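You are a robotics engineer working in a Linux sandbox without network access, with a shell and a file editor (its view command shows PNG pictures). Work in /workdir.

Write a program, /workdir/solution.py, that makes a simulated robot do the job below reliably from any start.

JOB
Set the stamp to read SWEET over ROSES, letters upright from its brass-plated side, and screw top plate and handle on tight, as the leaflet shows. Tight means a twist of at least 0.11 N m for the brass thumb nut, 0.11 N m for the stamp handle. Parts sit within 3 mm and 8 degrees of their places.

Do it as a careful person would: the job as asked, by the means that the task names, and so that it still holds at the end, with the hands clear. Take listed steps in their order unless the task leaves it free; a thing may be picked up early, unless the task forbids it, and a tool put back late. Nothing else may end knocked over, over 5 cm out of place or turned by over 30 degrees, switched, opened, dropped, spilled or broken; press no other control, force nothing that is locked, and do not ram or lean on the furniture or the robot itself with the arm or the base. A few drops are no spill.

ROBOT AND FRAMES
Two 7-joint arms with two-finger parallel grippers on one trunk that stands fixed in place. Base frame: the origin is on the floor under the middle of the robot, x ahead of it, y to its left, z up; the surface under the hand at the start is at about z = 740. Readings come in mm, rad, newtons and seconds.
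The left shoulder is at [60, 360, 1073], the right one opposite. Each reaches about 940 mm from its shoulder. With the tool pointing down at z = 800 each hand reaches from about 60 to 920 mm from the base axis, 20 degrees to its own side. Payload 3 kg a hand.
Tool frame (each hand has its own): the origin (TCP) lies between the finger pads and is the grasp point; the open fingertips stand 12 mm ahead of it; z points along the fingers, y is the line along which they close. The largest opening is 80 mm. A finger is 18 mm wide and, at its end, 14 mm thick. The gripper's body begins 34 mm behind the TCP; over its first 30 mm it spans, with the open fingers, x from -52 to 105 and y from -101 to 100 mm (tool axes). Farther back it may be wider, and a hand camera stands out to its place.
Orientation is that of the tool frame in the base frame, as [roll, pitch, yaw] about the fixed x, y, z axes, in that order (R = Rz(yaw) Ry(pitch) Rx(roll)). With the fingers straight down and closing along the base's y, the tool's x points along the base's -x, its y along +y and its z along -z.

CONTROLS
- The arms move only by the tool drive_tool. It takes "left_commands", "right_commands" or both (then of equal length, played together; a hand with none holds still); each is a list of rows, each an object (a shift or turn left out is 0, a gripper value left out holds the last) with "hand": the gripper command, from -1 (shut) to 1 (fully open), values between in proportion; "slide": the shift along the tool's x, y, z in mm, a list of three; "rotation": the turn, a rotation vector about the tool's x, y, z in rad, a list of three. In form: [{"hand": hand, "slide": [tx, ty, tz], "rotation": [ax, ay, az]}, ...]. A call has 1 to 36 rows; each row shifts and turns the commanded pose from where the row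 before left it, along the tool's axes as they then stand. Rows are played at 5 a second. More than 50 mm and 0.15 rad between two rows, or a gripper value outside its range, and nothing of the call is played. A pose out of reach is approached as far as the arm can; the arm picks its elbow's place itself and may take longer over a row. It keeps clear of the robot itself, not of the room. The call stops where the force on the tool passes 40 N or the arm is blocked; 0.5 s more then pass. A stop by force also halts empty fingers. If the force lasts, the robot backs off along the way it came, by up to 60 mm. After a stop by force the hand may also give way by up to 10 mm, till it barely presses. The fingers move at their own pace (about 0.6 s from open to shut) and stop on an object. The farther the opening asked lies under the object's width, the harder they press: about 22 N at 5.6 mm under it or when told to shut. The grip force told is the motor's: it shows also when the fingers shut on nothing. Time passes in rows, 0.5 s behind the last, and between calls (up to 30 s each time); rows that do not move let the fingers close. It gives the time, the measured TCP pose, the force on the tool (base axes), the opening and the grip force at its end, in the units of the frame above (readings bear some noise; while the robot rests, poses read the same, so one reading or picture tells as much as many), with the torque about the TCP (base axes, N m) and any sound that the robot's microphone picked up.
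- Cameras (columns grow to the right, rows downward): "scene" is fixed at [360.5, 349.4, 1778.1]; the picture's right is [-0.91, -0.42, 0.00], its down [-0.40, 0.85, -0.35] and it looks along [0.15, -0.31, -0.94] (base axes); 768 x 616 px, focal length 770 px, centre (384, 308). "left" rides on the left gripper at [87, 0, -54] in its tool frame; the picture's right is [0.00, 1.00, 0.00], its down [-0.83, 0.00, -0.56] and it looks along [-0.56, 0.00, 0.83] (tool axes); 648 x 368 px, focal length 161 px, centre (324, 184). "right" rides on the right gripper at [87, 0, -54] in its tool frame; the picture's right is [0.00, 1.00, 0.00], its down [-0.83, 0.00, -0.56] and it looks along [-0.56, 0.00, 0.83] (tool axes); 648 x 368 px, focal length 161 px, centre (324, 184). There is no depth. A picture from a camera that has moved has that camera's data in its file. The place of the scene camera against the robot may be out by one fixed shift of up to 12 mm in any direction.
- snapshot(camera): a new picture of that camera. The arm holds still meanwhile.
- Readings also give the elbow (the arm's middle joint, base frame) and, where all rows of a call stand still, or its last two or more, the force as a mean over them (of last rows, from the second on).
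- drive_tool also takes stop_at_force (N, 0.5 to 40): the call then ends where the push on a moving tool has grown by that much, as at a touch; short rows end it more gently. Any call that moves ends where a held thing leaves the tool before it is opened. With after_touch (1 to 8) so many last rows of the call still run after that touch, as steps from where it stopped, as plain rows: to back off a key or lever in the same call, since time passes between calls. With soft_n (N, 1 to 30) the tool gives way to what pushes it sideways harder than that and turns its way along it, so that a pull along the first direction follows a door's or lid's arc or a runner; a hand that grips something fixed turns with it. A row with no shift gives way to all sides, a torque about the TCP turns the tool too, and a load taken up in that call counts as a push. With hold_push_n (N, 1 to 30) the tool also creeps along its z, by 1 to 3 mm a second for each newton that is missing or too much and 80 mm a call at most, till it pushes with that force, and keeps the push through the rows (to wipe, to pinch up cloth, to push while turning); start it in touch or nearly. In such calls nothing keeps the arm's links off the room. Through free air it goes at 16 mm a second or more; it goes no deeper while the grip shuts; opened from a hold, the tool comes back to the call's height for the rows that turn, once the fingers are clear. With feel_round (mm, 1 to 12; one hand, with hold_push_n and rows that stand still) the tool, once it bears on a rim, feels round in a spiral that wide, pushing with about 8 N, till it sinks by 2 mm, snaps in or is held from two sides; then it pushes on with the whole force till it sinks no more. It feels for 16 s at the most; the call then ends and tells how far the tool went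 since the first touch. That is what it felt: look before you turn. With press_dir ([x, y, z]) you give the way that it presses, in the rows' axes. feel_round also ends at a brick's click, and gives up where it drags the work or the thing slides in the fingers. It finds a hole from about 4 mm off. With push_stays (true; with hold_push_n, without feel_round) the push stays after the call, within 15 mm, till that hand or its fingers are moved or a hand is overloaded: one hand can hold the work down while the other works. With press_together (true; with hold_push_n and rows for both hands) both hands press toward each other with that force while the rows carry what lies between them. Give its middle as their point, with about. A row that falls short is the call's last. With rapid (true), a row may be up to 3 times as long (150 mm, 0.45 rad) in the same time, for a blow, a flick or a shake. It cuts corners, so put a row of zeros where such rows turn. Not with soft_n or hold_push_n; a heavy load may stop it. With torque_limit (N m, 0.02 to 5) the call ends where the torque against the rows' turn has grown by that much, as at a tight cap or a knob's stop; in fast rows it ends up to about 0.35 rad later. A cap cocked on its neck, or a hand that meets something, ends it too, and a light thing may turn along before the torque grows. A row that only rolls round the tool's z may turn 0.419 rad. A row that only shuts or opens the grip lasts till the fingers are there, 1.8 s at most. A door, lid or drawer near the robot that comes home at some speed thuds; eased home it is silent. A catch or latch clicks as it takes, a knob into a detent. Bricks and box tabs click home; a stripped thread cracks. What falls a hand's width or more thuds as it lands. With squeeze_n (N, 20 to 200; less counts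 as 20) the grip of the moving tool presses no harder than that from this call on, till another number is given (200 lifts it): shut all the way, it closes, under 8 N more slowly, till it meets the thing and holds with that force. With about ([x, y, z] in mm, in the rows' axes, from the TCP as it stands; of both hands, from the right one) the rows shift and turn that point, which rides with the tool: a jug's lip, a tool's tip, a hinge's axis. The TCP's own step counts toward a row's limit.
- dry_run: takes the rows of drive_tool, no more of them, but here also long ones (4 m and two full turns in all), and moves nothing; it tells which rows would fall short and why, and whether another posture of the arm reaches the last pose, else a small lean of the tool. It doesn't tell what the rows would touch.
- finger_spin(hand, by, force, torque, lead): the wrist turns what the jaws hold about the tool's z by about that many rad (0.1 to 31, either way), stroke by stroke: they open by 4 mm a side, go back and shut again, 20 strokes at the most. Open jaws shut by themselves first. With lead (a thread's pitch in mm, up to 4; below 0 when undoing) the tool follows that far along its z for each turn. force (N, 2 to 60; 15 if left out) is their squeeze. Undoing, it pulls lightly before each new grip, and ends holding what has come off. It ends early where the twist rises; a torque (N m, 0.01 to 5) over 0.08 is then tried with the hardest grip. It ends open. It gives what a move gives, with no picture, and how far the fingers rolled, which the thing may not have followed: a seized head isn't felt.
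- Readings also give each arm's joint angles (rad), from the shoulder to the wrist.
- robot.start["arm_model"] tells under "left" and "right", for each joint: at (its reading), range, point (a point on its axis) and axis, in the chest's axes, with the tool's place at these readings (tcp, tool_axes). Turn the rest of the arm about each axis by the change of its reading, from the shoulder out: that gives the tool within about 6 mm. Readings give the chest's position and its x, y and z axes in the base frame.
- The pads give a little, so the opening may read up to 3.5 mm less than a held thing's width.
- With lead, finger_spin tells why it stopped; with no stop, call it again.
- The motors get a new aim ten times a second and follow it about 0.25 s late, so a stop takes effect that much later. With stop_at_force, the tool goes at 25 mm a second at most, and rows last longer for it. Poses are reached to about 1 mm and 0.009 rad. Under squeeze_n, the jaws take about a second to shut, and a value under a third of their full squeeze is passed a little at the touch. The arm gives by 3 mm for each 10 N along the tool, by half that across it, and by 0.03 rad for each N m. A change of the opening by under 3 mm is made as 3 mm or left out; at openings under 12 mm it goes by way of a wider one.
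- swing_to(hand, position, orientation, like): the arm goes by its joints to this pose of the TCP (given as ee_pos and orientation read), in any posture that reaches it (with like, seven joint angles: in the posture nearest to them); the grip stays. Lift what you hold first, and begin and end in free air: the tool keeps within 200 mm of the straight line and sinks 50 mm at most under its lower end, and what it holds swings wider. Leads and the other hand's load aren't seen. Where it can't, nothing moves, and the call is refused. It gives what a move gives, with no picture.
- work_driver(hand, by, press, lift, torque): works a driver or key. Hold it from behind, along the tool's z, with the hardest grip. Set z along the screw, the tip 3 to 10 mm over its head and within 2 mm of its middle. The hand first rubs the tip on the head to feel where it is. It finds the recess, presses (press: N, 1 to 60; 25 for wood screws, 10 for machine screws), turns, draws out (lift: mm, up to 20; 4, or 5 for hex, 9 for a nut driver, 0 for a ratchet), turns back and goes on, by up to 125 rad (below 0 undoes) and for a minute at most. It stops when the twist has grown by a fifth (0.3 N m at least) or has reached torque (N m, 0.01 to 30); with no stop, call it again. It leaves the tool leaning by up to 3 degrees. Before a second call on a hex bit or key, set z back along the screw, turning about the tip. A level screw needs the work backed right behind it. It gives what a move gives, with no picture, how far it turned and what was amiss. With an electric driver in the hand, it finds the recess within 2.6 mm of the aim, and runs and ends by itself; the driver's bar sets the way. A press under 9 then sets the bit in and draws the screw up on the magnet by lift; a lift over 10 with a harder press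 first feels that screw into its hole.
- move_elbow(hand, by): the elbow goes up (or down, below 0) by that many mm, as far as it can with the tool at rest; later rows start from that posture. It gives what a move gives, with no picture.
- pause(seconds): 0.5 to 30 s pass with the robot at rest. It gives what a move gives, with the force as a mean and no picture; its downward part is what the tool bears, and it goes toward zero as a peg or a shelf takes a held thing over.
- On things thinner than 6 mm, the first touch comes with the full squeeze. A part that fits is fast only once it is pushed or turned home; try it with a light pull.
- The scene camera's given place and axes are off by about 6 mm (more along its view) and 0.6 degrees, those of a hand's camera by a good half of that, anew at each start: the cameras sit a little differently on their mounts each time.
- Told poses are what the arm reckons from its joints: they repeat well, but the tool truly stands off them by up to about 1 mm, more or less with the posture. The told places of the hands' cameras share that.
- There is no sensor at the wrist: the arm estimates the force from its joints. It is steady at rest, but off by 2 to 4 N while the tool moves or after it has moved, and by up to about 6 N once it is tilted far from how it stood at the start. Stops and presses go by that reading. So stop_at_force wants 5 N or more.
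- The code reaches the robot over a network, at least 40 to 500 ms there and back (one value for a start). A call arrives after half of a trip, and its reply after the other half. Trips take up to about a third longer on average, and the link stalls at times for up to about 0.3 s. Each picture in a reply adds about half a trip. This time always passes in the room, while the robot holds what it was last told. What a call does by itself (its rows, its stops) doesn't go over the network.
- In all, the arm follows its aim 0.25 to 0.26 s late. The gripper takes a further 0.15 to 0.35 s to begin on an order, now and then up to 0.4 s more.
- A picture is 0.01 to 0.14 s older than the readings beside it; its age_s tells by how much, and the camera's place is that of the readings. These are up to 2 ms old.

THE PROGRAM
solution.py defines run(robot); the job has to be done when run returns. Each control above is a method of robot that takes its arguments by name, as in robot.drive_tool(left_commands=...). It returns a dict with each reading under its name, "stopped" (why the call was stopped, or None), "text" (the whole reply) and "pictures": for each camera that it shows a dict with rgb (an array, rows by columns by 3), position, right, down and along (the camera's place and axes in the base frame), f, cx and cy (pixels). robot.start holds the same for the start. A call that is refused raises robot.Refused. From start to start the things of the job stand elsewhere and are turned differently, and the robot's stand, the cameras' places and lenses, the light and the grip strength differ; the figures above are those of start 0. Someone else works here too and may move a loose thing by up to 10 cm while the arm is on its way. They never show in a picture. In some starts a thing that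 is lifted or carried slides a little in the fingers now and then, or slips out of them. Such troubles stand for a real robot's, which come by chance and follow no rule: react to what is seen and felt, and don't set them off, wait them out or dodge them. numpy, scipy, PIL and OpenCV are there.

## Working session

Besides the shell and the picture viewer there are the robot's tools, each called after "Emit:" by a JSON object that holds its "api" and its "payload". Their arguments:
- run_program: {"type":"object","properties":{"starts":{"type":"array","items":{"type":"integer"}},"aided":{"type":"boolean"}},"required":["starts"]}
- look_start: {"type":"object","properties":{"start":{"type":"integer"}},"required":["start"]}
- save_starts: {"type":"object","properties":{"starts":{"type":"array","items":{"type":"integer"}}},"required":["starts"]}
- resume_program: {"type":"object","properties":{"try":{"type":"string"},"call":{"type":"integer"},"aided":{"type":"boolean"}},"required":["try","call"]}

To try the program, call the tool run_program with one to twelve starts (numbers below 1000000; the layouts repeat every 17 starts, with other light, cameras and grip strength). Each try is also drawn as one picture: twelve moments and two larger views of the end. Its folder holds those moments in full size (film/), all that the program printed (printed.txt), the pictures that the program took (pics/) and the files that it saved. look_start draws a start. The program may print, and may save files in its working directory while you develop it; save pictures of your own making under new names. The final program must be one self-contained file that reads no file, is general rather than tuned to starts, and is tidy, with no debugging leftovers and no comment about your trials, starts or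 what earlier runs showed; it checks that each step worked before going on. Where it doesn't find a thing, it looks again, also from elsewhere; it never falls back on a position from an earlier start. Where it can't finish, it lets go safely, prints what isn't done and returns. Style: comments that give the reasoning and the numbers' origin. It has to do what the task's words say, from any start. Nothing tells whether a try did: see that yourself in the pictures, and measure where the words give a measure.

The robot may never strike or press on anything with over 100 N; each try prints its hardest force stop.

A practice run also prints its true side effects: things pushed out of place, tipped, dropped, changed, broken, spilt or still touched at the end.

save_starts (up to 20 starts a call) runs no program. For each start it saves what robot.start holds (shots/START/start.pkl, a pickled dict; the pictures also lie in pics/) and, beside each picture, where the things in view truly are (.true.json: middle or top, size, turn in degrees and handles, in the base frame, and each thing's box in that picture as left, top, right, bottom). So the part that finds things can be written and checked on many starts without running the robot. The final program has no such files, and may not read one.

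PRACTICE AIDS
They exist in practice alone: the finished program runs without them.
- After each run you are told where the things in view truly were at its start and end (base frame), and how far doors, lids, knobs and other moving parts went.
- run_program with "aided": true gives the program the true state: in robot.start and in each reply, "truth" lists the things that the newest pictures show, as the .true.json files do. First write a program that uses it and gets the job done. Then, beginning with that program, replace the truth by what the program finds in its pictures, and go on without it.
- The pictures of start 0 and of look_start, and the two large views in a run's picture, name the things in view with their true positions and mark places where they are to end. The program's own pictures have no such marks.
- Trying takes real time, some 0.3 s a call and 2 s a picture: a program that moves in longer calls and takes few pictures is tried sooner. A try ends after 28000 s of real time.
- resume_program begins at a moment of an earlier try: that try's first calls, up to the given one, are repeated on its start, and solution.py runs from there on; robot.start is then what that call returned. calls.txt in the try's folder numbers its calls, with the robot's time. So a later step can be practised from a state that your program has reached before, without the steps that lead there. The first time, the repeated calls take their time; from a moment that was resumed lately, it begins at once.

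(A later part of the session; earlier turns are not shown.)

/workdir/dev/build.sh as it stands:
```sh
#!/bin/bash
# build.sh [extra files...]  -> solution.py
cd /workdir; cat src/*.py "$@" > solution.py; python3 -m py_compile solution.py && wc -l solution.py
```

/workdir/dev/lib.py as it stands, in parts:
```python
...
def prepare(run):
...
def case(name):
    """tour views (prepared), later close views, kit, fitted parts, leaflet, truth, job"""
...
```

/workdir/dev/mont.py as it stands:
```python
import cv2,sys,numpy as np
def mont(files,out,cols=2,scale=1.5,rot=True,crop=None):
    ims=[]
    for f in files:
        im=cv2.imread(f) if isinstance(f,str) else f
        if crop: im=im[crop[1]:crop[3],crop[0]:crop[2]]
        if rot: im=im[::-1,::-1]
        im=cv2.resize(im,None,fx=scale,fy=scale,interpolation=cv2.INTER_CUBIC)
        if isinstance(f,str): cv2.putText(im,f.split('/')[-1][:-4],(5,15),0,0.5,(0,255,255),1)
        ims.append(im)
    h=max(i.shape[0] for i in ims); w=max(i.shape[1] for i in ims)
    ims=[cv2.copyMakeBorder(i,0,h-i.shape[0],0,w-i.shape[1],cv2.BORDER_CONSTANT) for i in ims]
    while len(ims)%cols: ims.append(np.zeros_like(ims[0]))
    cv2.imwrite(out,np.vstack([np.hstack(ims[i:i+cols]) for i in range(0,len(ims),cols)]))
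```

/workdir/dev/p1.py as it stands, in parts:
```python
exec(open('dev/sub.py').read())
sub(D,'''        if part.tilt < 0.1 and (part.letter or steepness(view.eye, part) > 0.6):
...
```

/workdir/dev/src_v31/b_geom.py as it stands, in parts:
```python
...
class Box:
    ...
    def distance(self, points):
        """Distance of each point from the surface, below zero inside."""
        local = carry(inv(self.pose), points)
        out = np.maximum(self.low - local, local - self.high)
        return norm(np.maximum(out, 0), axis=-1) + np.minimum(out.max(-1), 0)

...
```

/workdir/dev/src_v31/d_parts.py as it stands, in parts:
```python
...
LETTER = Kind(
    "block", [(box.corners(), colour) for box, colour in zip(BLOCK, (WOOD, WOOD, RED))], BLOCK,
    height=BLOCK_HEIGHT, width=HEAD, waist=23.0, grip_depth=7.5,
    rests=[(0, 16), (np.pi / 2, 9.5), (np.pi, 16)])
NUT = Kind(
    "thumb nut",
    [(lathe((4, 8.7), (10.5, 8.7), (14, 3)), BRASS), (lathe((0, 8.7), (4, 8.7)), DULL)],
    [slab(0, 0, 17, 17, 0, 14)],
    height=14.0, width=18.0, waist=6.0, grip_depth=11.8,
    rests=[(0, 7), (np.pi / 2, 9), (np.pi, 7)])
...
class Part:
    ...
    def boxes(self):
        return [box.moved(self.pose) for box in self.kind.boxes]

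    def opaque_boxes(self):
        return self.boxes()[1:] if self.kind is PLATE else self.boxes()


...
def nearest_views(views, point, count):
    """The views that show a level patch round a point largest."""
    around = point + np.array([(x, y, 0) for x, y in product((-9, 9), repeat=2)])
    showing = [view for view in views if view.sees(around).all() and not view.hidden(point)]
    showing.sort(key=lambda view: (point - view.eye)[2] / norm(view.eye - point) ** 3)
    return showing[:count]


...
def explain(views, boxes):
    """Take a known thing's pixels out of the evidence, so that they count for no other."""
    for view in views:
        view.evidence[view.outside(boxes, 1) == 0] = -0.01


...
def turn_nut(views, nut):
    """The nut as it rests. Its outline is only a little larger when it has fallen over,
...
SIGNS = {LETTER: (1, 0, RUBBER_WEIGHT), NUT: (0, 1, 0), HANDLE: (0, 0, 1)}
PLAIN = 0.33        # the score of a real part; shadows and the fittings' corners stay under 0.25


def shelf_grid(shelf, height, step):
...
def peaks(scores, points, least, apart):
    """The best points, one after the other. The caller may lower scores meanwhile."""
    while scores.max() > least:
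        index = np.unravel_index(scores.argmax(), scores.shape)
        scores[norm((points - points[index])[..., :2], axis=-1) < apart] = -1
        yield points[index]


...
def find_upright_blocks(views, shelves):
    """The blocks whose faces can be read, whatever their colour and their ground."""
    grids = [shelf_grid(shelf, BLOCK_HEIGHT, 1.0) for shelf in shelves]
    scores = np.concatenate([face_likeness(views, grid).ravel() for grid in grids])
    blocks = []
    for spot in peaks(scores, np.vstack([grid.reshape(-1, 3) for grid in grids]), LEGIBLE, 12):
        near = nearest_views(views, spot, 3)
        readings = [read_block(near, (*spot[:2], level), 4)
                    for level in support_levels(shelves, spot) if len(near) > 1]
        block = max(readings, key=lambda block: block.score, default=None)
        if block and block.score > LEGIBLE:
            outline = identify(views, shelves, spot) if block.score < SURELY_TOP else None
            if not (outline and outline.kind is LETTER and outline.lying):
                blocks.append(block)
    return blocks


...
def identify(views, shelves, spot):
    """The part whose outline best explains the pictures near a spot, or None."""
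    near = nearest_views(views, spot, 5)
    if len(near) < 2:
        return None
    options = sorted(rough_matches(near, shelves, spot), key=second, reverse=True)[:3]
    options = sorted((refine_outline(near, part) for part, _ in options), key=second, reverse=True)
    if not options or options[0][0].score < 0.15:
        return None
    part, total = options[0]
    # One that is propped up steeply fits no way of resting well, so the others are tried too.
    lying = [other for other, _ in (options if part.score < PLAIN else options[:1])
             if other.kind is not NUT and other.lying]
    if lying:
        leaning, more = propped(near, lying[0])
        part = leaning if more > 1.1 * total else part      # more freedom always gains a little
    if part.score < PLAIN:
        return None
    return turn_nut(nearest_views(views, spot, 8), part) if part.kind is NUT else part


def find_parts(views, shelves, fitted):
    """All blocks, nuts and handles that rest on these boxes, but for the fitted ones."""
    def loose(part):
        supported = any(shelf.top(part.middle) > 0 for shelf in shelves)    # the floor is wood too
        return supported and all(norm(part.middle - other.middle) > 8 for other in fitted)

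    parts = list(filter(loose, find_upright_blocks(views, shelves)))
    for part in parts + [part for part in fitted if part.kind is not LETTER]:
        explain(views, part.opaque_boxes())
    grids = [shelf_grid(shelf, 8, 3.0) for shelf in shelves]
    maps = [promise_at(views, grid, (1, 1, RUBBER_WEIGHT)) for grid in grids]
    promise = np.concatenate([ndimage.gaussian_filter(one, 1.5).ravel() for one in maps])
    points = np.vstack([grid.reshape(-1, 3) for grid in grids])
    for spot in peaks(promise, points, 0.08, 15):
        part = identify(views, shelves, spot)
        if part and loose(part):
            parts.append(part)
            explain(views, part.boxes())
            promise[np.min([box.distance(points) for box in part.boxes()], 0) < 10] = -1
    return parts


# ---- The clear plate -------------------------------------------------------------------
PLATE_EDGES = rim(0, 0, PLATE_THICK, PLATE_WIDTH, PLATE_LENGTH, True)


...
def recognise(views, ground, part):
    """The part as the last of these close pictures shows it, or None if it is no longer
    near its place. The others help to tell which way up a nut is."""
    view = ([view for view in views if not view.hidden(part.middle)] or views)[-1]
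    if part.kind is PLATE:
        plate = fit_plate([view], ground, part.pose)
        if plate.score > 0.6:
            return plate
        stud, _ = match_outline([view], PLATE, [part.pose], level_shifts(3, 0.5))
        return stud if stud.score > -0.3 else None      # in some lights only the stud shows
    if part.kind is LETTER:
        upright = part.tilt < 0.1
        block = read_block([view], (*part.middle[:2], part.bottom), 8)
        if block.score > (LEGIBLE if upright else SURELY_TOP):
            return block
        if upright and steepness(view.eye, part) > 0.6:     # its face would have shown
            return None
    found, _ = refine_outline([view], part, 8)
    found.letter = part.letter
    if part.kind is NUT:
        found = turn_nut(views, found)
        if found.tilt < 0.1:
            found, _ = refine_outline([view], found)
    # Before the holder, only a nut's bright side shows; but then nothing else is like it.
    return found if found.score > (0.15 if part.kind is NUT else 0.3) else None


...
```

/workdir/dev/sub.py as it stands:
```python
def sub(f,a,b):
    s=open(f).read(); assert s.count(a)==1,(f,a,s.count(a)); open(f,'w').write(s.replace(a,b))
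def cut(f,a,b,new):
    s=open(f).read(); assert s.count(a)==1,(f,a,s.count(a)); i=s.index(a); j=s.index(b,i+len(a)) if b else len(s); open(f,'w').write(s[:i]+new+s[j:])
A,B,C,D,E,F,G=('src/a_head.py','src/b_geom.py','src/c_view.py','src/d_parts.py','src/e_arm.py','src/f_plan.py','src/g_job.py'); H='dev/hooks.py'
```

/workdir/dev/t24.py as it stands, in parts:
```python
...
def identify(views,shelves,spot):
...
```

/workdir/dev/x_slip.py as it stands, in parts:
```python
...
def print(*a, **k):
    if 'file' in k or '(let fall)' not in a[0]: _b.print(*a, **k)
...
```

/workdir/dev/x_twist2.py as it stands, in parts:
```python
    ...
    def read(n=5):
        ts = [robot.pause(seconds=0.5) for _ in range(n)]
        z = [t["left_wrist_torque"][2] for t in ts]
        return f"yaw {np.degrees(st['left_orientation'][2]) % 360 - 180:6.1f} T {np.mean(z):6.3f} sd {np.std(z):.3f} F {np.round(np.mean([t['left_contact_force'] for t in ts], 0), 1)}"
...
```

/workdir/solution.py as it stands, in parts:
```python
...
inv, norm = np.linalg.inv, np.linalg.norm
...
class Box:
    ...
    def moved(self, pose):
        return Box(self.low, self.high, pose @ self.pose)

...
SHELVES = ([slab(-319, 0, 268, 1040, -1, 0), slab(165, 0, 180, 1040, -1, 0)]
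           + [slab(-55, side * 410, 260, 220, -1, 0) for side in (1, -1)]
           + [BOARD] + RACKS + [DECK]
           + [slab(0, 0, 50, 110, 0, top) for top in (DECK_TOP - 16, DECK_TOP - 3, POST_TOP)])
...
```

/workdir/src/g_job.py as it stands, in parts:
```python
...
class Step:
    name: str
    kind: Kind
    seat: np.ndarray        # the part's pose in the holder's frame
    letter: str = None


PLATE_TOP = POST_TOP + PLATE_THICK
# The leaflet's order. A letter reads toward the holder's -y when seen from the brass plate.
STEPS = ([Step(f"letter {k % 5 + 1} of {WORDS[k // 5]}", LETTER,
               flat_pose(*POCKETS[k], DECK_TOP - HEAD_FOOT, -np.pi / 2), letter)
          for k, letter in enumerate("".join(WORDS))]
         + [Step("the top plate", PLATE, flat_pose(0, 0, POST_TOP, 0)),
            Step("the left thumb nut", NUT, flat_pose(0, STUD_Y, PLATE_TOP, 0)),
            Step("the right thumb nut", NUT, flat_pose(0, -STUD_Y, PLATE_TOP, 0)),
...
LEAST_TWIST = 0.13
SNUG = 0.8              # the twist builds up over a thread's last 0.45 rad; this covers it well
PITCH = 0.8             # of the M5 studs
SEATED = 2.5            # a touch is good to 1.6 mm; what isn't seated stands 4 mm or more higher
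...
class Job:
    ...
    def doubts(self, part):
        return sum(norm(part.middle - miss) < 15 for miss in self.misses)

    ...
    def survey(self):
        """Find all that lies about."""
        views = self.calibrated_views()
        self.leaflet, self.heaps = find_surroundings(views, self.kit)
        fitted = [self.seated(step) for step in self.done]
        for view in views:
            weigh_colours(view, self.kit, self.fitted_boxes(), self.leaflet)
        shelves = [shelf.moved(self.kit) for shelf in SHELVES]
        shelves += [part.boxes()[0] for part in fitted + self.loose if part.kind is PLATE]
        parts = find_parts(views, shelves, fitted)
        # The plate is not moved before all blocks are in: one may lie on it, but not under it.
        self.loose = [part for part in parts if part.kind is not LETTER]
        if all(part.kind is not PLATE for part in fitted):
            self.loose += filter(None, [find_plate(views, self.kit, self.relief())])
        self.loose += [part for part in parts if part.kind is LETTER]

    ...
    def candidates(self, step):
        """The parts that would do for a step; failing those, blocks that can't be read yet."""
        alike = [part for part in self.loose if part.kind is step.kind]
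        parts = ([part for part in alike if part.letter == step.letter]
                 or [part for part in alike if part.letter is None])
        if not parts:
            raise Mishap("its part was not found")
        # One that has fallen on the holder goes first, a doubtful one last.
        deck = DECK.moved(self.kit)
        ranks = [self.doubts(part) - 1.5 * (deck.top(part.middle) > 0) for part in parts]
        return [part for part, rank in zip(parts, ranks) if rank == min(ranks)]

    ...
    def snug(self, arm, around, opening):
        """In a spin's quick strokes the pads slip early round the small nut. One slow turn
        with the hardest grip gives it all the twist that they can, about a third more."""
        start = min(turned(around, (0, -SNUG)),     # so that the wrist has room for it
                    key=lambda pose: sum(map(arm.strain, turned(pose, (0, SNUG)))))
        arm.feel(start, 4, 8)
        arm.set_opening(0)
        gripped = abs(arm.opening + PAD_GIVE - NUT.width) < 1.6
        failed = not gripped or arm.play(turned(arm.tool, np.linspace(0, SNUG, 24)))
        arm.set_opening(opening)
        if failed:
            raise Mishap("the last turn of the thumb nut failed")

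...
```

View /workdir/viz/a.png

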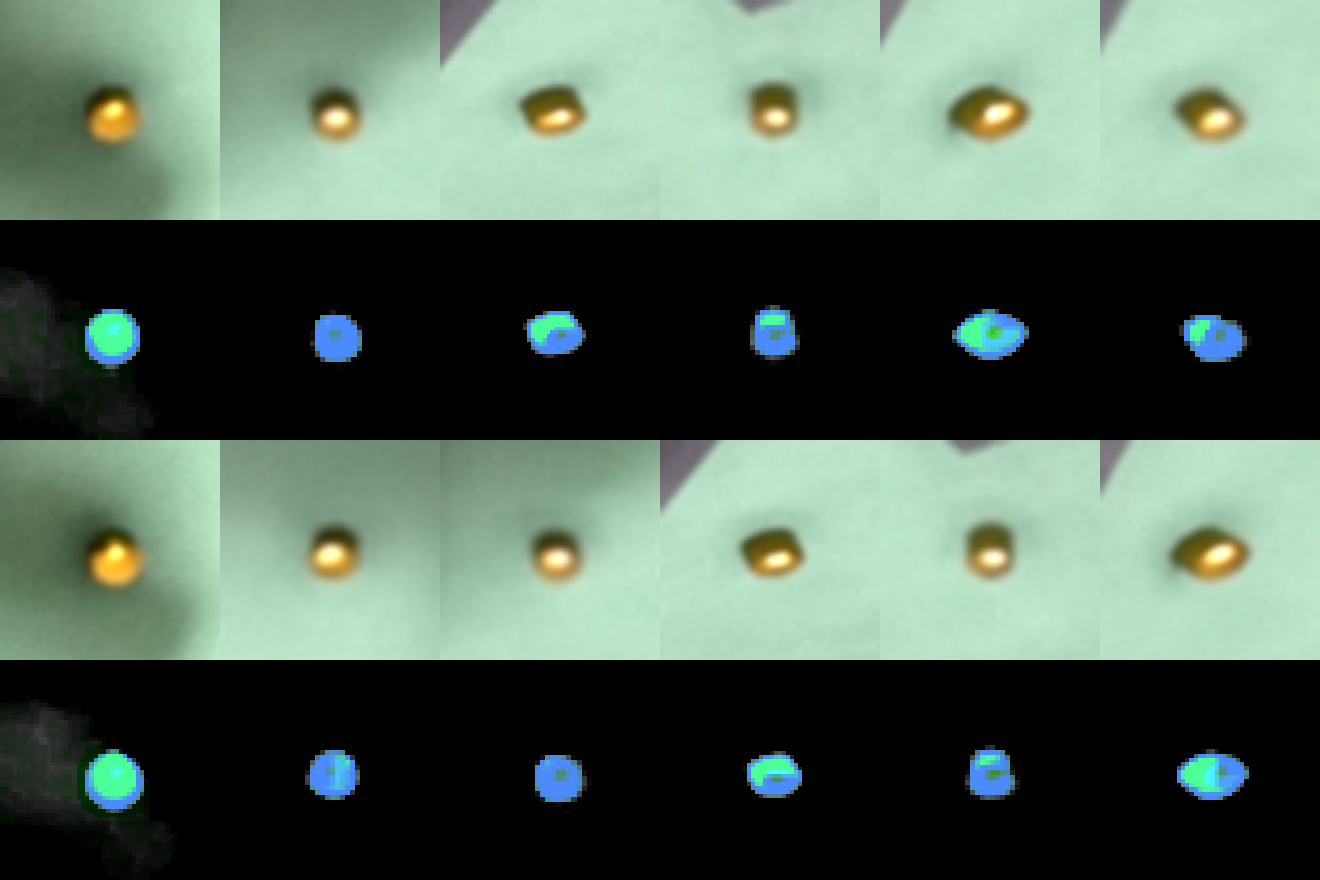

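```bash
cd /workdir && export OMP_NUM_THREADS=1 OPENBLAS_NUM_THREADS=1 && python3 - <<'EOF'
exec(open('dev/sub.py').read())
sub(D, '''PLAIN = 0.33        # the score of a real part; shadows and the fittings' corners stay under 0.25
''', '''PLAIN = 0.33        # the score of a real part; shadows and the fittings' corners stay under 0.25
FAINT = 0.15        # a real part that is paled by glare, or half hidden, may score as little
''')
sub(D, '''            if not (outline and outline.kind is LETTER and outline.lying):
''', '''            if not (outline and outline.kind is LETTER and outline.lying and outline.score > PLAIN):
''')
sub(D, '''options[0][0].score < 0.15:''', '''options[0][0].score < FAINT:''')
sub(D, '''    if part.score < PLAIN:
        return None
    return turn_nut(nearest_views(views, spot, 8), part) if part.kind is NUT else part
''', '''    if part.kind is NUT:
        part.pose = turn_nut(nearest_views(views, spot, 8), part).pose
    return part
''')
sub(D, '''    """All blocks, nuts and handles that rest on these boxes, but for the fitted ones."""
''', '''    """All blocks, nuts and handles that rest on these boxes, but for the fitted ones;
    and the faint matches beside them."""
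''')
cut(D, '''    for spot in peaks(promise, points, 0.08, 15):''', '''

# ---- The clear plate''', '''    faint = []
    for spot in peaks(promise, points, 0.08, 15):
        part = identify(views, shelves, spot)
        if part and loose(part):
            (parts if part.score > PLAIN else faint).append(part)
            if part.score > PLAIN:
                explain(views, part.boxes())
                promise[np.min([box.distance(points) for box in part.boxes()], 0) < 10] = -1
    taken = [box for part in parts + fitted for box in part.opaque_boxes()]
    return parts, [part for part in faint if all(box.distance(part.middle) > 5 for box in taken)]
''')
sub(G, '''        parts = find_parts(views, shelves, fitted)
''', '''        parts, faint = find_parts(views, shelves, fitted)
        wanted = STEPS[len(self.done)].may_take
        if not any(map(wanted, parts)):     # then a faint match is worth a close look
            faint.sort(key=lambda part: self.doubts(part) - part.score)
            parts += islice(filter(wanted, faint), 1)
''')
sub(G, '''    letter: str = None


PLATE_TOP''', '''    letter: str = None

    def may_take(self, part):
        """Whether a part would do, or is a block that can't be read yet."""
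        return part.kind is self.kind and part.letter in (self.letter, None)


PLATE_TOP''')
sub(G, '''        alike = [part for part in self.loose if part.kind is step.kind]
        parts = ([part for part in alike if part.letter == step.letter]
                 or [part for part in alike if part.letter is None])
''', '''        alike = list(filter(step.may_take, self.loose))
        parts = [part for part in alike if part.letter == step.letter] or alike
''')
sub(G, '''SNUG = 0.8              # the twist builds up over a thread's last 0.45 rad; this covers it well
''', '''SNUG = 0.8              # the twist builds up over a thread's last 0.5 rad; this covers it well
''')
sub(G, '''        """In a spin's quick strokes the pads slip early round the small nut. One slow turn
        with the hardest grip gives it all the twist that they can, about a third more."""
''', '''        """A spin may leave the small nut up to 0.3 rad short: the pads slip early in its quick
        strokes. One slow turn till they slip gives 0.14 N m even with a grip of only 25 N."""
''')
EOF
dev/build.sh && python3 dev/lint.py | grep -v "unused local\|undefined"; grep -n "find_parts" dev/t*.py dev/x_*.py | cut -c1-150; cat dev/t24.py; ls dev/cases | wc -l
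```

```text
2302 solution.py
dups []
unused ['run']
long [] trail []
dev/t13.py:8:    found=find_parts(VV,[s.moved(kit) for s in SHELVES],fitted); t1=time.time()-t0
dev/t16.py:9:    found=find_parts(VV,shelves,fitted); t1=time.time()-t0
dev/t17.py:6:    loose=find_parts(VV,[s.moved(kit) for s in SHELVES],fitted); t1=time.time()
dev/t18.py:8:        J.loose=find_parts(VV,[s.moved(kit) for s in SHELVES],fitted)
dev/t2.py:12:        for p in find_parts(S,k,(-50,(1 if a=='left' else -1)*215),300,215): found.append(p); explain(VV,p)
dev/t21.py:9:    J.loose=find_parts(VV,[s.moved(kit) for s in SHELVES],fitted)
dev/t23.py:12:    print([(p.letter or p.kind.name,np.round(p.middle),round(p.tilt,1),round(p.score,2)) for p in find_parts(VV,shelves,fitted)])
dev/t24.py:18:    found=find_parts(VV,[s.moved(kit) for s in SHELVES],fitted); out=[]
dev/t3.py:11:            found+=find_parts(S,k,(-50,(1 if a=='left' else -1)*215),300,215)
dev/t8.py:11:find_parts(Lv,kit,(-50,215),300,215)
# where the propped fit of a runner-up changes the result
exec(open('dev/lib.py').read())
_id=identify; _prop=propped; _ref=refine_outline; OUT=[]
def identify(views,shelves,spot):
    seen=[]
    def ref(*a):
        r=_ref(*a); seen.append(r); return r
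    globals()['refine_outline']=ref; p=_id(views,shelves,spot); globals()['refine_outline']=_ref
    if seen:
        best=max(seen,key=second)[0]
        if 0.15<best.score<PLAIN and not(best.kind is not NUT and best.lying): OUT.append((spot,best,p))
    return p
def one(name):
    T=[]; del OUT[:]
    if name.startswith('033'): VV,kit,M,lf,fitted=rebuild('033_start2019',*map(int,name.split(':')[1:]),flat_pose(672,90,740,0),6)
    elif os.path.exists(f'dev/cases/{name}.pkl'): VV,X,kit,fitted,lf,T,j=case(name)
    else: VV,kit,fitted,T=prepare(name)
    found=find_parts(VV,[s.moved(kit) for s in SHELVES],fitted); out=[]
    for spot,best,p in OUT:
        if p is None: out.append('-'); continue
        t=min(T,key=lambda t:np.linalg.norm(t['centre']-p.middle),default=None)
        out.append(f"[{best.kind.name[:3]} {best.score:.2f} -> {p.kind.name[:3]}~{np.degrees(p.tilt):.0f} {p.score:.2f} {np.round(carry(inv(kit),p.middle))} kept {any(p is q for q in found)}"+(f" T {t['name'][-5:]}~{t['tilt']} e{np.linalg.norm(t['centre']-p.middle):.0f}]" if t else ']'))
    print(name,len(found),' '.join(out),flush=True)
from multiprocessing import Pool
cv2.setNumThreads(1)
Pool(2).map(one,['033:260:334','033:340:416','033:422:501']+[os.path.basename(f)[:-4] for f in sorted(glob.glob('dev/cases/*.pkl'))]+[os.path.basename(f)[6:-4] for f in sorted(glob.glob('dev/cache_*'))],1)
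44
```

```bash
cd /workdir; ls; ls dev | head -100; wc -l solution.py src/*.py; cat dev/t25.py; tail -40 dev/t24.py
```

```text
__pycache__
dev
pics
runs
shots
solution.py
src
start0
viz
base0.py
base1.py
build.sh
cache_011_start34.pkl
cache_011_start36.pkl
cache_011_start39.pkl
cache_011_start40.pkl
cache_011_start43.pkl
cache_011_start44.pkl
cache_012_start37.pkl
cache_012_start38.pkl
cache_012_start41.pkl
cache_012_start42.pkl
cache_012_start45.pkl
cache_012_start46.pkl
cache_012_start47.pkl
cache_012_start48.pkl
cache_012_start49.pkl
cache_012_start50.pkl
cal0.npy
cases
cutlog.py
d_parts_v1.py.bak
e1.py
e2.py
e3.py
e4.py
e5.py
e6.py
ends.py
falls.sh
fit0.py
gauge.py
geo.py
hooks.py
lay.py
letters.pkl
lib.py
lint.py
m1.py
m2.py
mont.py
p1.py
res.py
scene_011_start34.pkl
scene_011_start36.pkl
scene_011_start39.pkl
scene_011_start40.pkl
scene_011_start43.pkl
scene_011_start44.pkl
solution_v27.py
solution_v29.py
solution_v30.py
solution_v31.py
src_v26
src_v27
src_v28
src_v29
src_v30
src_v31
sub.py
t1.py
t10.py
t11.py
t12.py
t13.py
t14.py
t15.py
t16.py
t17.py
t18.py
t19.py
t2.py
t20.py
t21.py
t22.py
t23.py
t24.py
t25.py
t3.py
t4.py
t5.py
t6.py
t7.py
t8.py
t9.py
twlib.py
v.py
x_bound.py
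x_drop.py
x_drop2.py
x_dry.py
x_p1.py
x_p12.py
x_probe.py
x_slip.py
x_snug.py
x_survey.py
x_twA.py
x_twB.py
  2302 solution.py
    53 src/a_head.py
   186 src/b_geom.py
   230 src/c_view.py
   744 src/d_parts.py
   202 src/e_arm.py
   292 src/f_plan.py
   595 src/g_job.py
  4604 total
exec(open('dev/lib.py').read())
run='049_start3013'; V=load(run)
los=[i for i,v in enumerate(V) if 'tour' in v.who and v.arm=='left' and not('tour' in V[i-1].who and V[i-1].arm=='left')]
print(los); spot=np.array([771,295,747.]); ims=[]
for lo in los[:2]:
    VV,kit,fitted,T=prepare(f'{run}:{lo}')
    if lo==los[0]: fitted=[]
    near=nearest_views(VV,spot,6); shelves=[s.moved(kit) for s in SHELVES]
    print('promise',promise_at(VV,spot[None,None]+level_grid((0,0,1),6,6,3),(1,1,3)).round(2))
    for p,t in sorted(rough_matches(near[:5],shelves,spot),key=second,reverse=True)[:4]:
        q,t2=refine_outline(near[:5],p); print(p.kind.name,round(p.tilt,1),q.middle,round(q.score,2),round(t2))
    print(identify(VV,shelves,spot))
    ims+=[patch(v,spot,40,220,True) for v in near]
sheet(ims,6)
# where the propped fit of a runner-up changes the result
exec(open('dev/lib.py').read())
_id=identify; _prop=propped; _ref=refine_outline; OUT=[]
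def identify(views,shelves,spot):
    seen=[]
    def ref(*a):
        r=_ref(*a); seen.append(r); return r
    globals()['refine_outline']=ref; p=_id(views,shelves,spot); globals()['refine_outline']=_ref
    if seen:
        best=max(seen,key=second)[0]
        if 0.15<best.score<PLAIN and not(best.kind is not NUT and best.lying): OUT.append((spot,best,p))
    return p
def one(name):
    T=[]; del OUT[:]
    if name.startswith('033'): VV,kit,M,lf,fitted=rebuild('033_start2019',*map(int,name.split(':')[1:]),flat_pose(672,90,740,0),6)
    elif os.path.exists(f'dev/cases/{name}.pkl'): VV,X,kit,fitted,lf,T,j=case(name)
    else: VV,kit,fitted,T=prepare(name)
    found=find_parts(VV,[s.moved(kit) for s in SHELVES],fitted); out=[]
    for spot,best,p in OUT:
        if p is None: out.append('-'); continue
        t=min(T,key=lambda t:np.linalg.norm(t['centre']-p.middle),default=None)
        out.append(f"[{best.kind.name[:3]} {best.score:.2f} -> {p.kind.name[:3]}~{np.degrees(p.tilt):.0f} {p.score:.2f} {np.round(carry(inv(kit),p.middle))} kept {any(p is q for q in found)}"+(f" T {t['name'][-5:]}~{t['tilt']} e{np.linalg.norm(t['centre']-p.middle):.0f}]" if t else ']'))
    print(name,len(found),' '.join(out),flush=True)
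from multiprocessing import Pool
cv2.setNumThreads(1)
Pool(2).map(one,['033:260:334','033:340:416','033:422:501']+[os.path.basename(f)[:-4] for f in sorted(glob.glob('dev/cases/*.pkl'))]+[os.path.basename(f)[6:-4] for f in sorted(glob.glob('dev/cache_*'))],1)
```

```bash
cd /workdir; diff -u dev/solution_v31.py solution.py
```

```text
--- dev/solution_v31.py	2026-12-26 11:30:58.849163292 +0000
+++ solution.py	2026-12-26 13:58:13.084554580 +0000
@@ -858,6 +858,7 @@
 # The colours that must show near a spot for a kind to be worth trying, with their weights.
 SIGNS = {LETTER: (1, 0, RUBBER_WEIGHT), NUT: (0, 1, 0), HANDLE: (0, 0, 1)}
 PLAIN = 0.33        # the score of a real part; shadows and the fittings' corners stay under 0.25
+FAINT = 0.15        # a real part that is paled by glare, or half hidden, may score as little
 
 
 def shelf_grid(shelf, height, step):
@@ -924,7 +925,7 @@
         block = max(readings, key=lambda block: block.score, default=None)
         if block and block.score > LEGIBLE:
             outline = identify(views, shelves, spot) if block.score < SURELY_TOP else None
-            if not (outline and outline.kind is LETTER and outline.lying):
+            if not (outline and outline.kind is LETTER and outline.lying and outline.score > PLAIN):
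                 blocks.append(block)
     return blocks
 
@@ -951,7 +952,7 @@
         return None
     options = sorted(rough_matches(near, shelves, spot), key=second, reverse=True)[:3]
     options = sorted((refine_outline(near, part) for part, _ in options), key=second, reverse=True)
-    if not options or options[0][0].score < 0.15:
+    if not options or options[0][0].score < FAINT:
         return None
     part, total = options[0]
     # One that is propped up steeply fits no way of resting well, so the others are tried too.
@@ -960,13 +961,14 @@
     if lying:
         leaning, more = propped(near, lying[0])
         part = leaning if more > 1.1 * total else part      # more freedom always gains a little
-    if part.score < PLAIN:
-        return None
-    return turn_nut(nearest_views(views, spot, 8), part) if part.kind is NUT else part
+    if part.kind is NUT:
+        part.pose = turn_nut(nearest_views(views, spot, 8), part).pose
+    return part
 
 
 def find_parts(views, shelves, fitted):
-    """All blocks, nuts and handles that rest on these boxes, but for the fitted ones."""
+    """All blocks, nuts and handles that rest on these boxes, but for the fitted ones;
+    and the faint matches beside them."""
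     def loose(part):
         supported = any(shelf.top(part.middle) > 0 for shelf in shelves)    # the floor is wood too
         return supported and all(norm(part.middle - other.middle) > 8 for other in fitted)
@@ -978,13 +980,16 @@
     maps = [promise_at(views, grid, (1, 1, RUBBER_WEIGHT)) for grid in grids]
     promise = np.concatenate([ndimage.gaussian_filter(one, 1.5).ravel() for one in maps])
     points = np.vstack([grid.reshape(-1, 3) for grid in grids])
+    faint = []
     for spot in peaks(promise, points, 0.08, 15):
         part = identify(views, shelves, spot)
         if part and loose(part):
-            parts.append(part)
-            explain(views, part.boxes())
-            promise[np.min([box.distance(points) for box in part.boxes()], 0) < 10] = -1
-    return parts
+            (parts if part.score > PLAIN else faint).append(part)
+            if part.score > PLAIN:
+                explain(views, part.boxes())
+                promise[np.min([box.distance(points) for box in part.boxes()], 0) < 10] = -1
+    taken = [box for part in parts + fitted for box in part.opaque_boxes()]
+    return parts, [part for part in faint if all(box.distance(part.middle) > 5 for box in taken)]
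 
 
 # ---- The clear plate -------------------------------------------------------------------
@@ -1416,6 +1421,7 @@
 # --------------------------------------------------------------------------------------
 TRAVEL = 102.0          # the TCP's height over the table on its way: a held block clears the studs
 PAD_POINT = 6.0         # the pads' middle of contact, ahead of the TCP
+PAD_GIVE = 0.8          # by so much the opening reads under a held part's width
 FINGER_TIP, FINGER_HALF = 12.0, 9.0     # from the task: ahead of the TCP, and half its width
 ALL_ROUND, QUARTERS = circle(30), circle(90)
 # Standing a part up takes a quarter turn of the hand, shared between its leans at gripping
@@ -1711,6 +1717,10 @@
     seat: np.ndarray        # the part's pose in the holder's frame
     letter: str = None
 
+    def may_take(self, part):
+        """Whether a part would do, or is a block that can't be read yet."""
+        return part.kind is self.kind and part.letter in (self.letter, None)
+
 
 PLATE_TOP = POST_TOP + PLATE_THICK
 # The leaflet's order. A letter reads toward the holder's -y when seen from the brass plate.
@@ -1740,6 +1750,7 @@
         HANDLE: Fit((0.8, 2.2), (5.2, 8.0), 7.2, 0.0)}
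 TWISTS = {NUT: 0.165, HANDLE: 0.22}     # well over the 0.11 asked: the reading is coarse
 LEAST_TWIST = 0.13
+SNUG = 0.8              # the twist builds up over a thread's last 0.5 rad; this covers it well
 PITCH = 0.8             # of the M5 studs
 SEATED = 2.5            # a touch is good to 1.6 mm; what isn't seated stands 4 mm or more higher
 
@@ -1867,7 +1878,11 @@
             weigh_colours(view, self.kit, self.fitted_boxes(), self.leaflet)
         shelves = [shelf.moved(self.kit) for shelf in SHELVES]
         shelves += [part.boxes()[0] for part in fitted + self.loose if part.kind is PLATE]
-        parts = find_parts(views, shelves, fitted)
+        parts, faint = find_parts(views, shelves, fitted)
+        wanted = STEPS[len(self.done)].may_take
+        if not any(map(wanted, parts)):     # then a faint match is worth a close look
+            faint.sort(key=lambda part: self.doubts(part) - part.score)
+            parts += islice(filter(wanted, faint), 1)
         # The plate is not moved before all blocks are in: one may lie on it, but not under it.
         self.loose = [part for part in parts if part.kind is not LETTER]
         if all(part.kind is not PLATE for part in fitted):
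@@ -1942,9 +1957,8 @@
     # ---- Picking up and putting down ---------------------------------------------------
     def candidates(self, step):
         """The parts that would do for a step; failing those, blocks that can't be read yet."""
-        alike = [part for part in self.loose if part.kind is step.kind]
-        parts = ([part for part in alike if part.letter == step.letter]
-                 or [part for part in alike if part.letter is None])
+        alike = list(filter(step.may_take, self.loose))
+        parts = [part for part in alike if part.letter == step.letter] or alike
         if not parts:
             raise Mishap("its part was not found")
         # One that has fallen on the holder goes first, a doubtful one last.
@@ -2024,7 +2038,7 @@
             raise Mishap(f"the fingers met something over the {part.kind.name}")
         arm.settle(grip.tool, 0.5, 2)
         arm.set_opening(0)
-        width = arm.opening + 0.8       # the pads give by so much
+        width = arm.opening + PAD_GIVE
         tolerance = 4.8 if part.kind is NUT and part.lying else 1.6     # it may be end to end
         if abs(width - grip.width) > tolerance:
             arm.set_opening(grip.opening)
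@@ -2156,6 +2170,19 @@
         self.misses.append(self.seated(step).middle)
         return Mishap(f"{step.name} is not seated")
 
+    def snug(self, arm, around, opening):
+        """A spin may leave the small nut up to 0.3 rad short: the pads slip early in its quick
+        strokes. One slow turn till they slip gives 0.14 N m even with a grip of only 25 N."""
+        start = min(turned(around, (0, -SNUG)),     # so that the wrist has room for it
+                    key=lambda pose: sum(map(arm.strain, turned(pose, (0, SNUG)))))
+        arm.feel(start, 4, 8)
+        arm.set_opening(0)
+        gripped = abs(arm.opening + PAD_GIVE - NUT.width) < 1.6
+        failed = not gripped or arm.play(turned(arm.tool, np.linspace(0, SNUG, 24)))
+        arm.set_opening(opening)
+        if failed:
+            raise Mishap("the last turn of the thumb nut failed")
+
     def screw(self, step):
         """Spin the part down its stud until it has twice taken the twist and sinks no more."""
         (arm, home), kind, foot = self.placed, step.kind, self.seated(step).pose[:3, 3]
@@ -2170,11 +2197,13 @@
                 raise self.not_seated(step)
             sank = last - gap > PITCH / 2
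             stops = reached + (0 if sank else stops)
+            arm.set_opening(opening)
             if stops >= 2 and gap < SEATED:
+                if kind is NUT:
+                    self.snug(arm, around, opening)
                 return
             if not sank and not reached:        # the fingers slip round it before that twist
                 twist = max(twist - 0.02, LEAST_TWIST)
-            arm.set_opening(opening)
             arm.feel(around, 4, 8)
             turn = np.clip(2 * np.pi * (gap / PITCH + 1), 2 * np.pi, 31)
             # The tool is already as low as it will need to be, so it hardly follows the thread.
```

```bash
cd /workdir; export OMP_NUM_THREADS=1 OPENBLAS_NUM_THREADS=1; cat dev/lib.py | head -120; sed -n 1855,1960p solution.py
```

```text
import sys,pickle,time,os,glob,json
SRC=[f for f in sorted(glob.glob(os.environ.get('SRC','/workdir/src')+'/*.py'))]
exec(''.join(open(f).read() for f in SRC))
sys.path.insert(0,'/workdir/dev')
from mont import mont
np.set_printoptions(suppress=True,precision=2,linewidth=170)
def load(run):
    if not os.path.exists(run): run=sorted(glob.glob(f'/workdir/runs/{run}'))[-1]
    out=[]
    for r in pickle.load(open(run+'/log.pkl','rb')):
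        p=dict(r['meta']); p['rgb']=cv2.imdecode(r['png'],1)
        v=View(p,r['tool'],r['opening'],r['mount']); v.arm=r['arm']; v.truth=r['truth']; v.who=r['who']; v.clock=r['clock']; v.joints=r['joints']
        out.append(v)
    return out
def bgr(v): return np.ascontiguousarray(v.rgb[...,::-1])
def survey(run):
    V=load(run); out={}
    kit=find_kit(V[:2])
    for a in('left','right'):
        W=[v for v in V[2:] if v.arm==a]; S=W[:10]
        m,k,sh=calibrate(S,at_height(kit,TABLE_Z))
        for v in W: v.set_mount(m); v.kit=k; v.mount=m
        out[a]=(k,S,W[10:])
    T=[]
    for v in V:
        for t in v.truth or []:
            if not any(t['name']==o['name'] and np.linalg.norm(np.subtract(t['centre'],o['centre']))<4 for o in T): T.append(t)
    return out,T
def cached(run):
    f='/workdir/dev/cache_'+run+'.pkl'
    if not os.path.exists(f):
        o,T=survey(run); pickle.dump({a:(k,S[0].mount) for a,(k,S,C) in o.items()},open(f,'wb'))
    c=pickle.load(open(f,'rb')); V=load(run); out={}
    for a,(k,m) in c.items():
        W=[v for v in V[2:] if v.arm==a]
        for v in W: v.set_mount(m); v.kit=k; v.mount=m
        out[a]=(k,W[:10],W[10:])
    T=[]
    for v in V:
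        for t in v.truth or []:
            if not any(t['name']==o['name'] and np.linalg.norm(np.subtract(t['centre'],o['centre']))<4 for o in T): T.append(t)
    return out,T
def labelled(run):
    """truth at start with letters, from the longest listing"""
    V=load(run); best=None; T=[]
    import re
    s=int(run.split('start')[-1])%17
    from lay import truth
    lists=[json.load(open(f))['things'] for f in glob.glob(f'/workdir/shots/{s}/pics/*.true.json')]+[v.truth for v in V if v.truth]
    L=max(lists,key=lambda l:sum(t['name']=='letter block' for t in l))
    B=[t for t in L if t['name']=='letter block']; assert len(B)==10
    return [(np.array(t['centre']),l) for t,l in zip(B,'SWEETROSES')]
def show(v,parts,c,half=30,sc=6,ev=True):
    p=v.project(c); x0,y0=int(p[0])-half,int(p[1])-half
    im=window(v.rgb,np.array([x0,y0]),(2*half,2*half)).astype(float); im=np.clip(im*230/max(np.percentile(im,99),1),0,255).astype(np.uint8)
    im=cv2.resize(im[...,::-1],None,fx=sc,fy=sc,interpolation=cv2.INTER_CUBIC)
    out=[im]
    if ev:
        e=window(v.evidence[...,:3],np.array([x0,y0]),(2*half,2*half)); out.append(cv2.resize((e*127+127).astype(np.uint8),None,fx=sc,fy=sc,interpolation=cv2.INTER_NEAREST))
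    for im in out:
      for part in parts:
        for pts,_ in part.kind.pieces:
            q=(v.project(carry(part.pose,pts))-(x0,y0)+.5)*sc-.5
            cv2.polylines(im,[cv2.convexHull(q.astype(np.int32))],True,(255,255,0),1)
    return np.vstack(out)
def tour_of(run,lo):
    V=load(run); out=[]
    hi=lo
    while hi<len(V) and 'tour' in V[hi].who and (hi==lo or not(V[hi].arm=='left' and V[hi-1].arm=='right')): hi+=1
    J=pickle.load(open(glob.glob(f'/workdir/runs/{run}')[0]+'/jobs.pkl','rb')); L=pickle.load(open(glob.glob(f'/workdir/runs/{run}')[0]+'/log.pkl','rb'))
    ks=[k for k in J if k>=L[hi-1]['call']]; j=J[min(ks) if ks else max(J)]
    for a,m in zip(('left','right'),j['mounts']):
        W=[v for v in V[lo:hi] if v.arm==a]
        for v in W: v.set_mount(m)
        out.append(W)
    j['leaflet']=[Box(*b) for b in j['leaflet']]
    T=[]
    for v in V[lo:hi]:
        for t in v.truth or []:
            if 'tilt' in t and not any(t['name']==o['name'] and np.linalg.norm(np.subtract(t['centre'],o['centre']))<4 for o in T): T.append(t)
    return out,j,T
def last_tour(run):
    V=load(run); lo=max(i for i,v in enumerate(V) if 'tour' in v.who and v.arm=='left' and not('tour' in V[i-1].who and V[i-1].arm=='left'))
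    (Lv,Rv),j,T=tour_of(run,lo); ex=V[lo+20:]
    for v in ex:
        v.set_mount(j['mounts'][v.arm=='right'])
        for t in v.truth or []:
            if 'tilt' in t and not any(t['name']==o['name'] and np.linalg.norm(np.subtract(t['centre'],o['centre']))<4 for o in T): T.append(t)
    return Lv,Rv,ex,j,[t for t in T if not t['name'].startswith(('stamp pro','stamp hol','stamp lea','floral'))]
NAME={'block':'block','thumb nut':'b nut','handle':'andle','top plate':'plate'}
def data(run):
    if run.startswith('019'):
        Lv,Rv,ex,j,T=last_tour(run); return Lv,Rv,j['kit'],j['leaflet'],STEPS[:j['done']],T
    if ':' in run:
        (Lv,Rv),j,T=tour_of(run.split(':')[0],int(run.split(':')[1])); return Lv,Rv,j['kit'],j['leaflet'],STEPS[:j['done']],[t for t in T if t['name'][-5:] in NAME.values()]
    o,T=cached(run); return o['left'][1],o['right'][1],o['right'][0],None,[],[t for t in T if t['name'][-5:] in NAME.values()]
def prepare(run):
    Lv,Rv,kit,lf,done,T=data(run); VV=Lv+Rv
    for W in (Lv,Rv):
        m,k,sh=calibrate(W,kit)
        for v in W: v.correct(kit@inv(k))
    if lf is None: lf,_=find_surroundings(VV,kit)
    fitted=[Part(s.kind,kit@s.seat) for s in done]
    for v in VV: weigh_colours(v,kit,[b for p in fitted for b in p.boxes()],lf)
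    return VV,kit,fitted,T
KINDS={k.name:k for k in (LETTER,NUT,HANDLE,PLATE)}
def mkview(r,mount):
    p=dict(r['meta']); p['rgb']=cv2.imdecode(r['png'],1)
    v=View(p,r['tool'],r['opening'],mount); v.arm=r['arm']; v.truth=r['truth']; v.who=r['who']; v.call=r['call']; return v
def case(name):
    """tour views (prepared), later close views, kit, fitted parts, leaflet, truth, job"""
    L,ex,j=pickle.load(open(f'/workdir/dev/cases/{name}.pkl','rb')); kit=j['kit']; lf=[Box(*b) for b in j['leaflet']]
    VV,X=([mkview(r,j['mounts'][r['arm']=='right']) for r in l] for l in (L,ex))
    for a in('left','right'):
        W=[v for v in VV if v.arm==a]; m,k,sh=calibrate(W,kit)
        for v in W: v.correct(kit@inv(k))
    fitted=[Part(s.kind,kit@j['holder']@s.seat) for s in STEPS[:j['done']]]; T=[]
    for v in VV+X: weigh_colours(v,kit,[b for p in fitted for b in p.boxes()],lf)
    for v in VV:
        for t in v.truth or []:
        return views

    def calibrated_views(self):
        """Both arms' tours, brought to agree on where the kit is."""
        tours, kits = [self.tour(arm) for arm in self.arms], []
        for arm, views in zip(self.arms, tours):
            arm.mount, kit, share = calibrate(views, self.kit)
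            kits.append(kit)
            if share < 0.6:
                self.kit = None
                raise Mishap("the board is not where it was")
        self.kit = shifted(kits[0], (kits[1] - kits[0])[:3, 3] / 2)
        for views, kit in zip(tours, kits):
            for view in views:
                view.correct(self.kit @ inv(kit))
        return tours[0] + tours[1]

    def survey(self):
        """Find all that lies about."""
        views = self.calibrated_views()
        self.leaflet, self.heaps = find_surroundings(views, self.kit)
        fitted = [self.seated(step) for step in self.done]
        for view in views:
            weigh_colours(view, self.kit, self.fitted_boxes(), self.leaflet)
        shelves = [shelf.moved(self.kit) for shelf in SHELVES]
        shelves += [part.boxes()[0] for part in fitted + self.loose if part.kind is PLATE]
        parts, faint = find_parts(views, shelves, fitted)
        wanted = STEPS[len(self.done)].may_take
        if not any(map(wanted, parts)):     # then a faint match is worth a close look
            faint.sort(key=lambda part: self.doubts(part) - part.score)
            parts += islice(filter(wanted, faint), 1)
        # The plate is not moved before all blocks are in: one may lie on it, but not under it.
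        self.loose = [part for part in parts if part.kind is not LETTER]
        if all(part.kind is not PLATE for part in fitted):
            self.loose += filter(None, [find_plate(views, self.kit, self.relief())])
        self.loose += [part for part in parts if part.kind is LETTER]

    def measure_holder(self, view, hiding):
        """Bring the kit's and the holder's frames up to date."""
        screens = self.screens() + hiding
        kit = sight_kit(view, self.kit, screens)
        if kit is None:
            raise Mishap("the board is not where it was")
        self.kit, self.holder = kit, inv(kit) @ sight_holder(view, kit, len(self.done), screens)

    # ---- Moving ------------------------------------------------------------------------
    def high(self, pose):
        return at_height(pose, max(pose[2, 3], self.kit[2, 3] + TRAVEL))

    def cross(self, arm, goal, opening=None):
        """Rise, go over everything to the place above goal, and come down to it."""
        relief = self.relief()
        points = hand_points(round(arm.opening if opening is None else opening))
        if arm.grip:
            held = Part(arm.grip.kind, arm.grip.hold)
            points = np.vstack([points] + [box.surface(5) for box in held.boxes()])
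        if arm.tool[2, 3] < self.high(arm.tool)[2, 3] - 2:
            arm.move(self.high(arm.tool), step=25)
        # The shoulder flips, if at all, where the upper arm passes the upright. Near
        # that place it takes only a small swing to undo it.
        out = (goal[:3, 3] - arm.shoulder) * (1, 1, 0)
        upright = arm.shoulder + unit(out) * min(norm(out), UNFOLDED)
        upright = at_height(tool_pose(upright, tool_angles(goal)[0]), self.kit[2, 3] + 190)
        for _ in range(2):
            if arm.flipped or (arm.joints[1] < 0 and norm(out) > UNFOLDED):
                arm.move(*route(arm, relief, upright, points), opening=opening)
                if arm.flipped:
                    arm.swing(upright)
            arm.move(*route(arm, relief, self.high(goal), points), opening=opening)
            if not arm.flipped:
                break
        if goal[2, 3] < self.high(goal)[2, 3] - 2:
            arm.move(goal, step=25)

    def park(self, arm):
        rest = tool_pose(np.multiply(PARKED, (1, arm.side, 1)))
        if norm((arm.tool - rest)[:3, 3]) > 10:
            try:
                self.cross(arm, rest)
            except Mishap:
                arm.retreat(rest)

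    def travel(self, arm, goal, opening=None):
        """Cross to goal, with the other arm out of the way."""
        for other in self.arms:
            if other is not arm:
                self.park(other)
        self.cross(arm, goal, opening)

    def touch(self, arm, tool, above, below):
        """How far over this pose the shut fingers meet something; None if they don't.
        The force's noise can stop them in free air, so an early touch has to repeat itself."""
        self.travel(arm, shifted(tool, above * UP), 0)
        height = np.inf
        for _ in range(5):
            met = arm.feel(shifted(tool, -below * UP))
            last, height = height, (arm.tool - tool)[2, 3]
            if height < SEATED or last - height < 1:
                break
        arm.move(shifted(tool, (above + max(height, 0)) * UP), step=15)
        return height if met else None

    # ---- Picking up and putting down ---------------------------------------------------
    def candidates(self, step):
        """The parts that would do for a step; failing those, blocks that can't be read yet."""
        alike = list(filter(step.may_take, self.loose))
```

```bash
cd /workdir; export OMP_NUM_THREADS=1 OPENBLAS_NUM_THREADS=1; cat > dev/t26.py <<'EOF'
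# faint matches: are the real ones there, and how many ghosts
exec(open('dev/lib.py').read())
def one(name):
    T=[]
    if os.path.exists(f'dev/cases/{name}.pkl'): VV,X,kit,fitted,lf,T,j=case(name)
    else:
        VV,kit,fitted,T=prepare(name)
        if name=='049_start3013:2': fitted=[]
    found,faint=find_parts(VV,[s.moved(kit) for s in SHELVES],fitted); out=[]
    for p in faint:
        t=min(T,key=lambda t:np.linalg.norm(t['centre']-p.middle),default=None)
        out.append(f"[{p.kind.name[:3]}~{np.degrees(p.tilt):.0f} {p.score:.2f} {np.round(p.middle)}"+(f" T {t['name'][-5:]} e{np.linalg.norm(t['centre']-p.middle):.0f}]" if t else ']'))
    print(name,len(found),' '.join(out),flush=True)
from multiprocessing import Pool
cv2.setNumThreads(1)
Pool(2).map(one,['049_start3013:59','049_start3013:93','049_start3013:127']+[os.path.basename(f)[:-4] for f in sorted(glob.glob('dev/cases/*.pkl'))]+[os.path.basename(f)[6:-4] for f in sorted(glob.glob('dev/cache_*'))],1)
EOF
time python3 dev/t26.py 2>&1 | tail -70; sed -n 1960,2060p solution.py
```

```text
Still running in the background as job /tmp/bash_jobs.1000/c1dd48ceb2ea (pid 14471).
```

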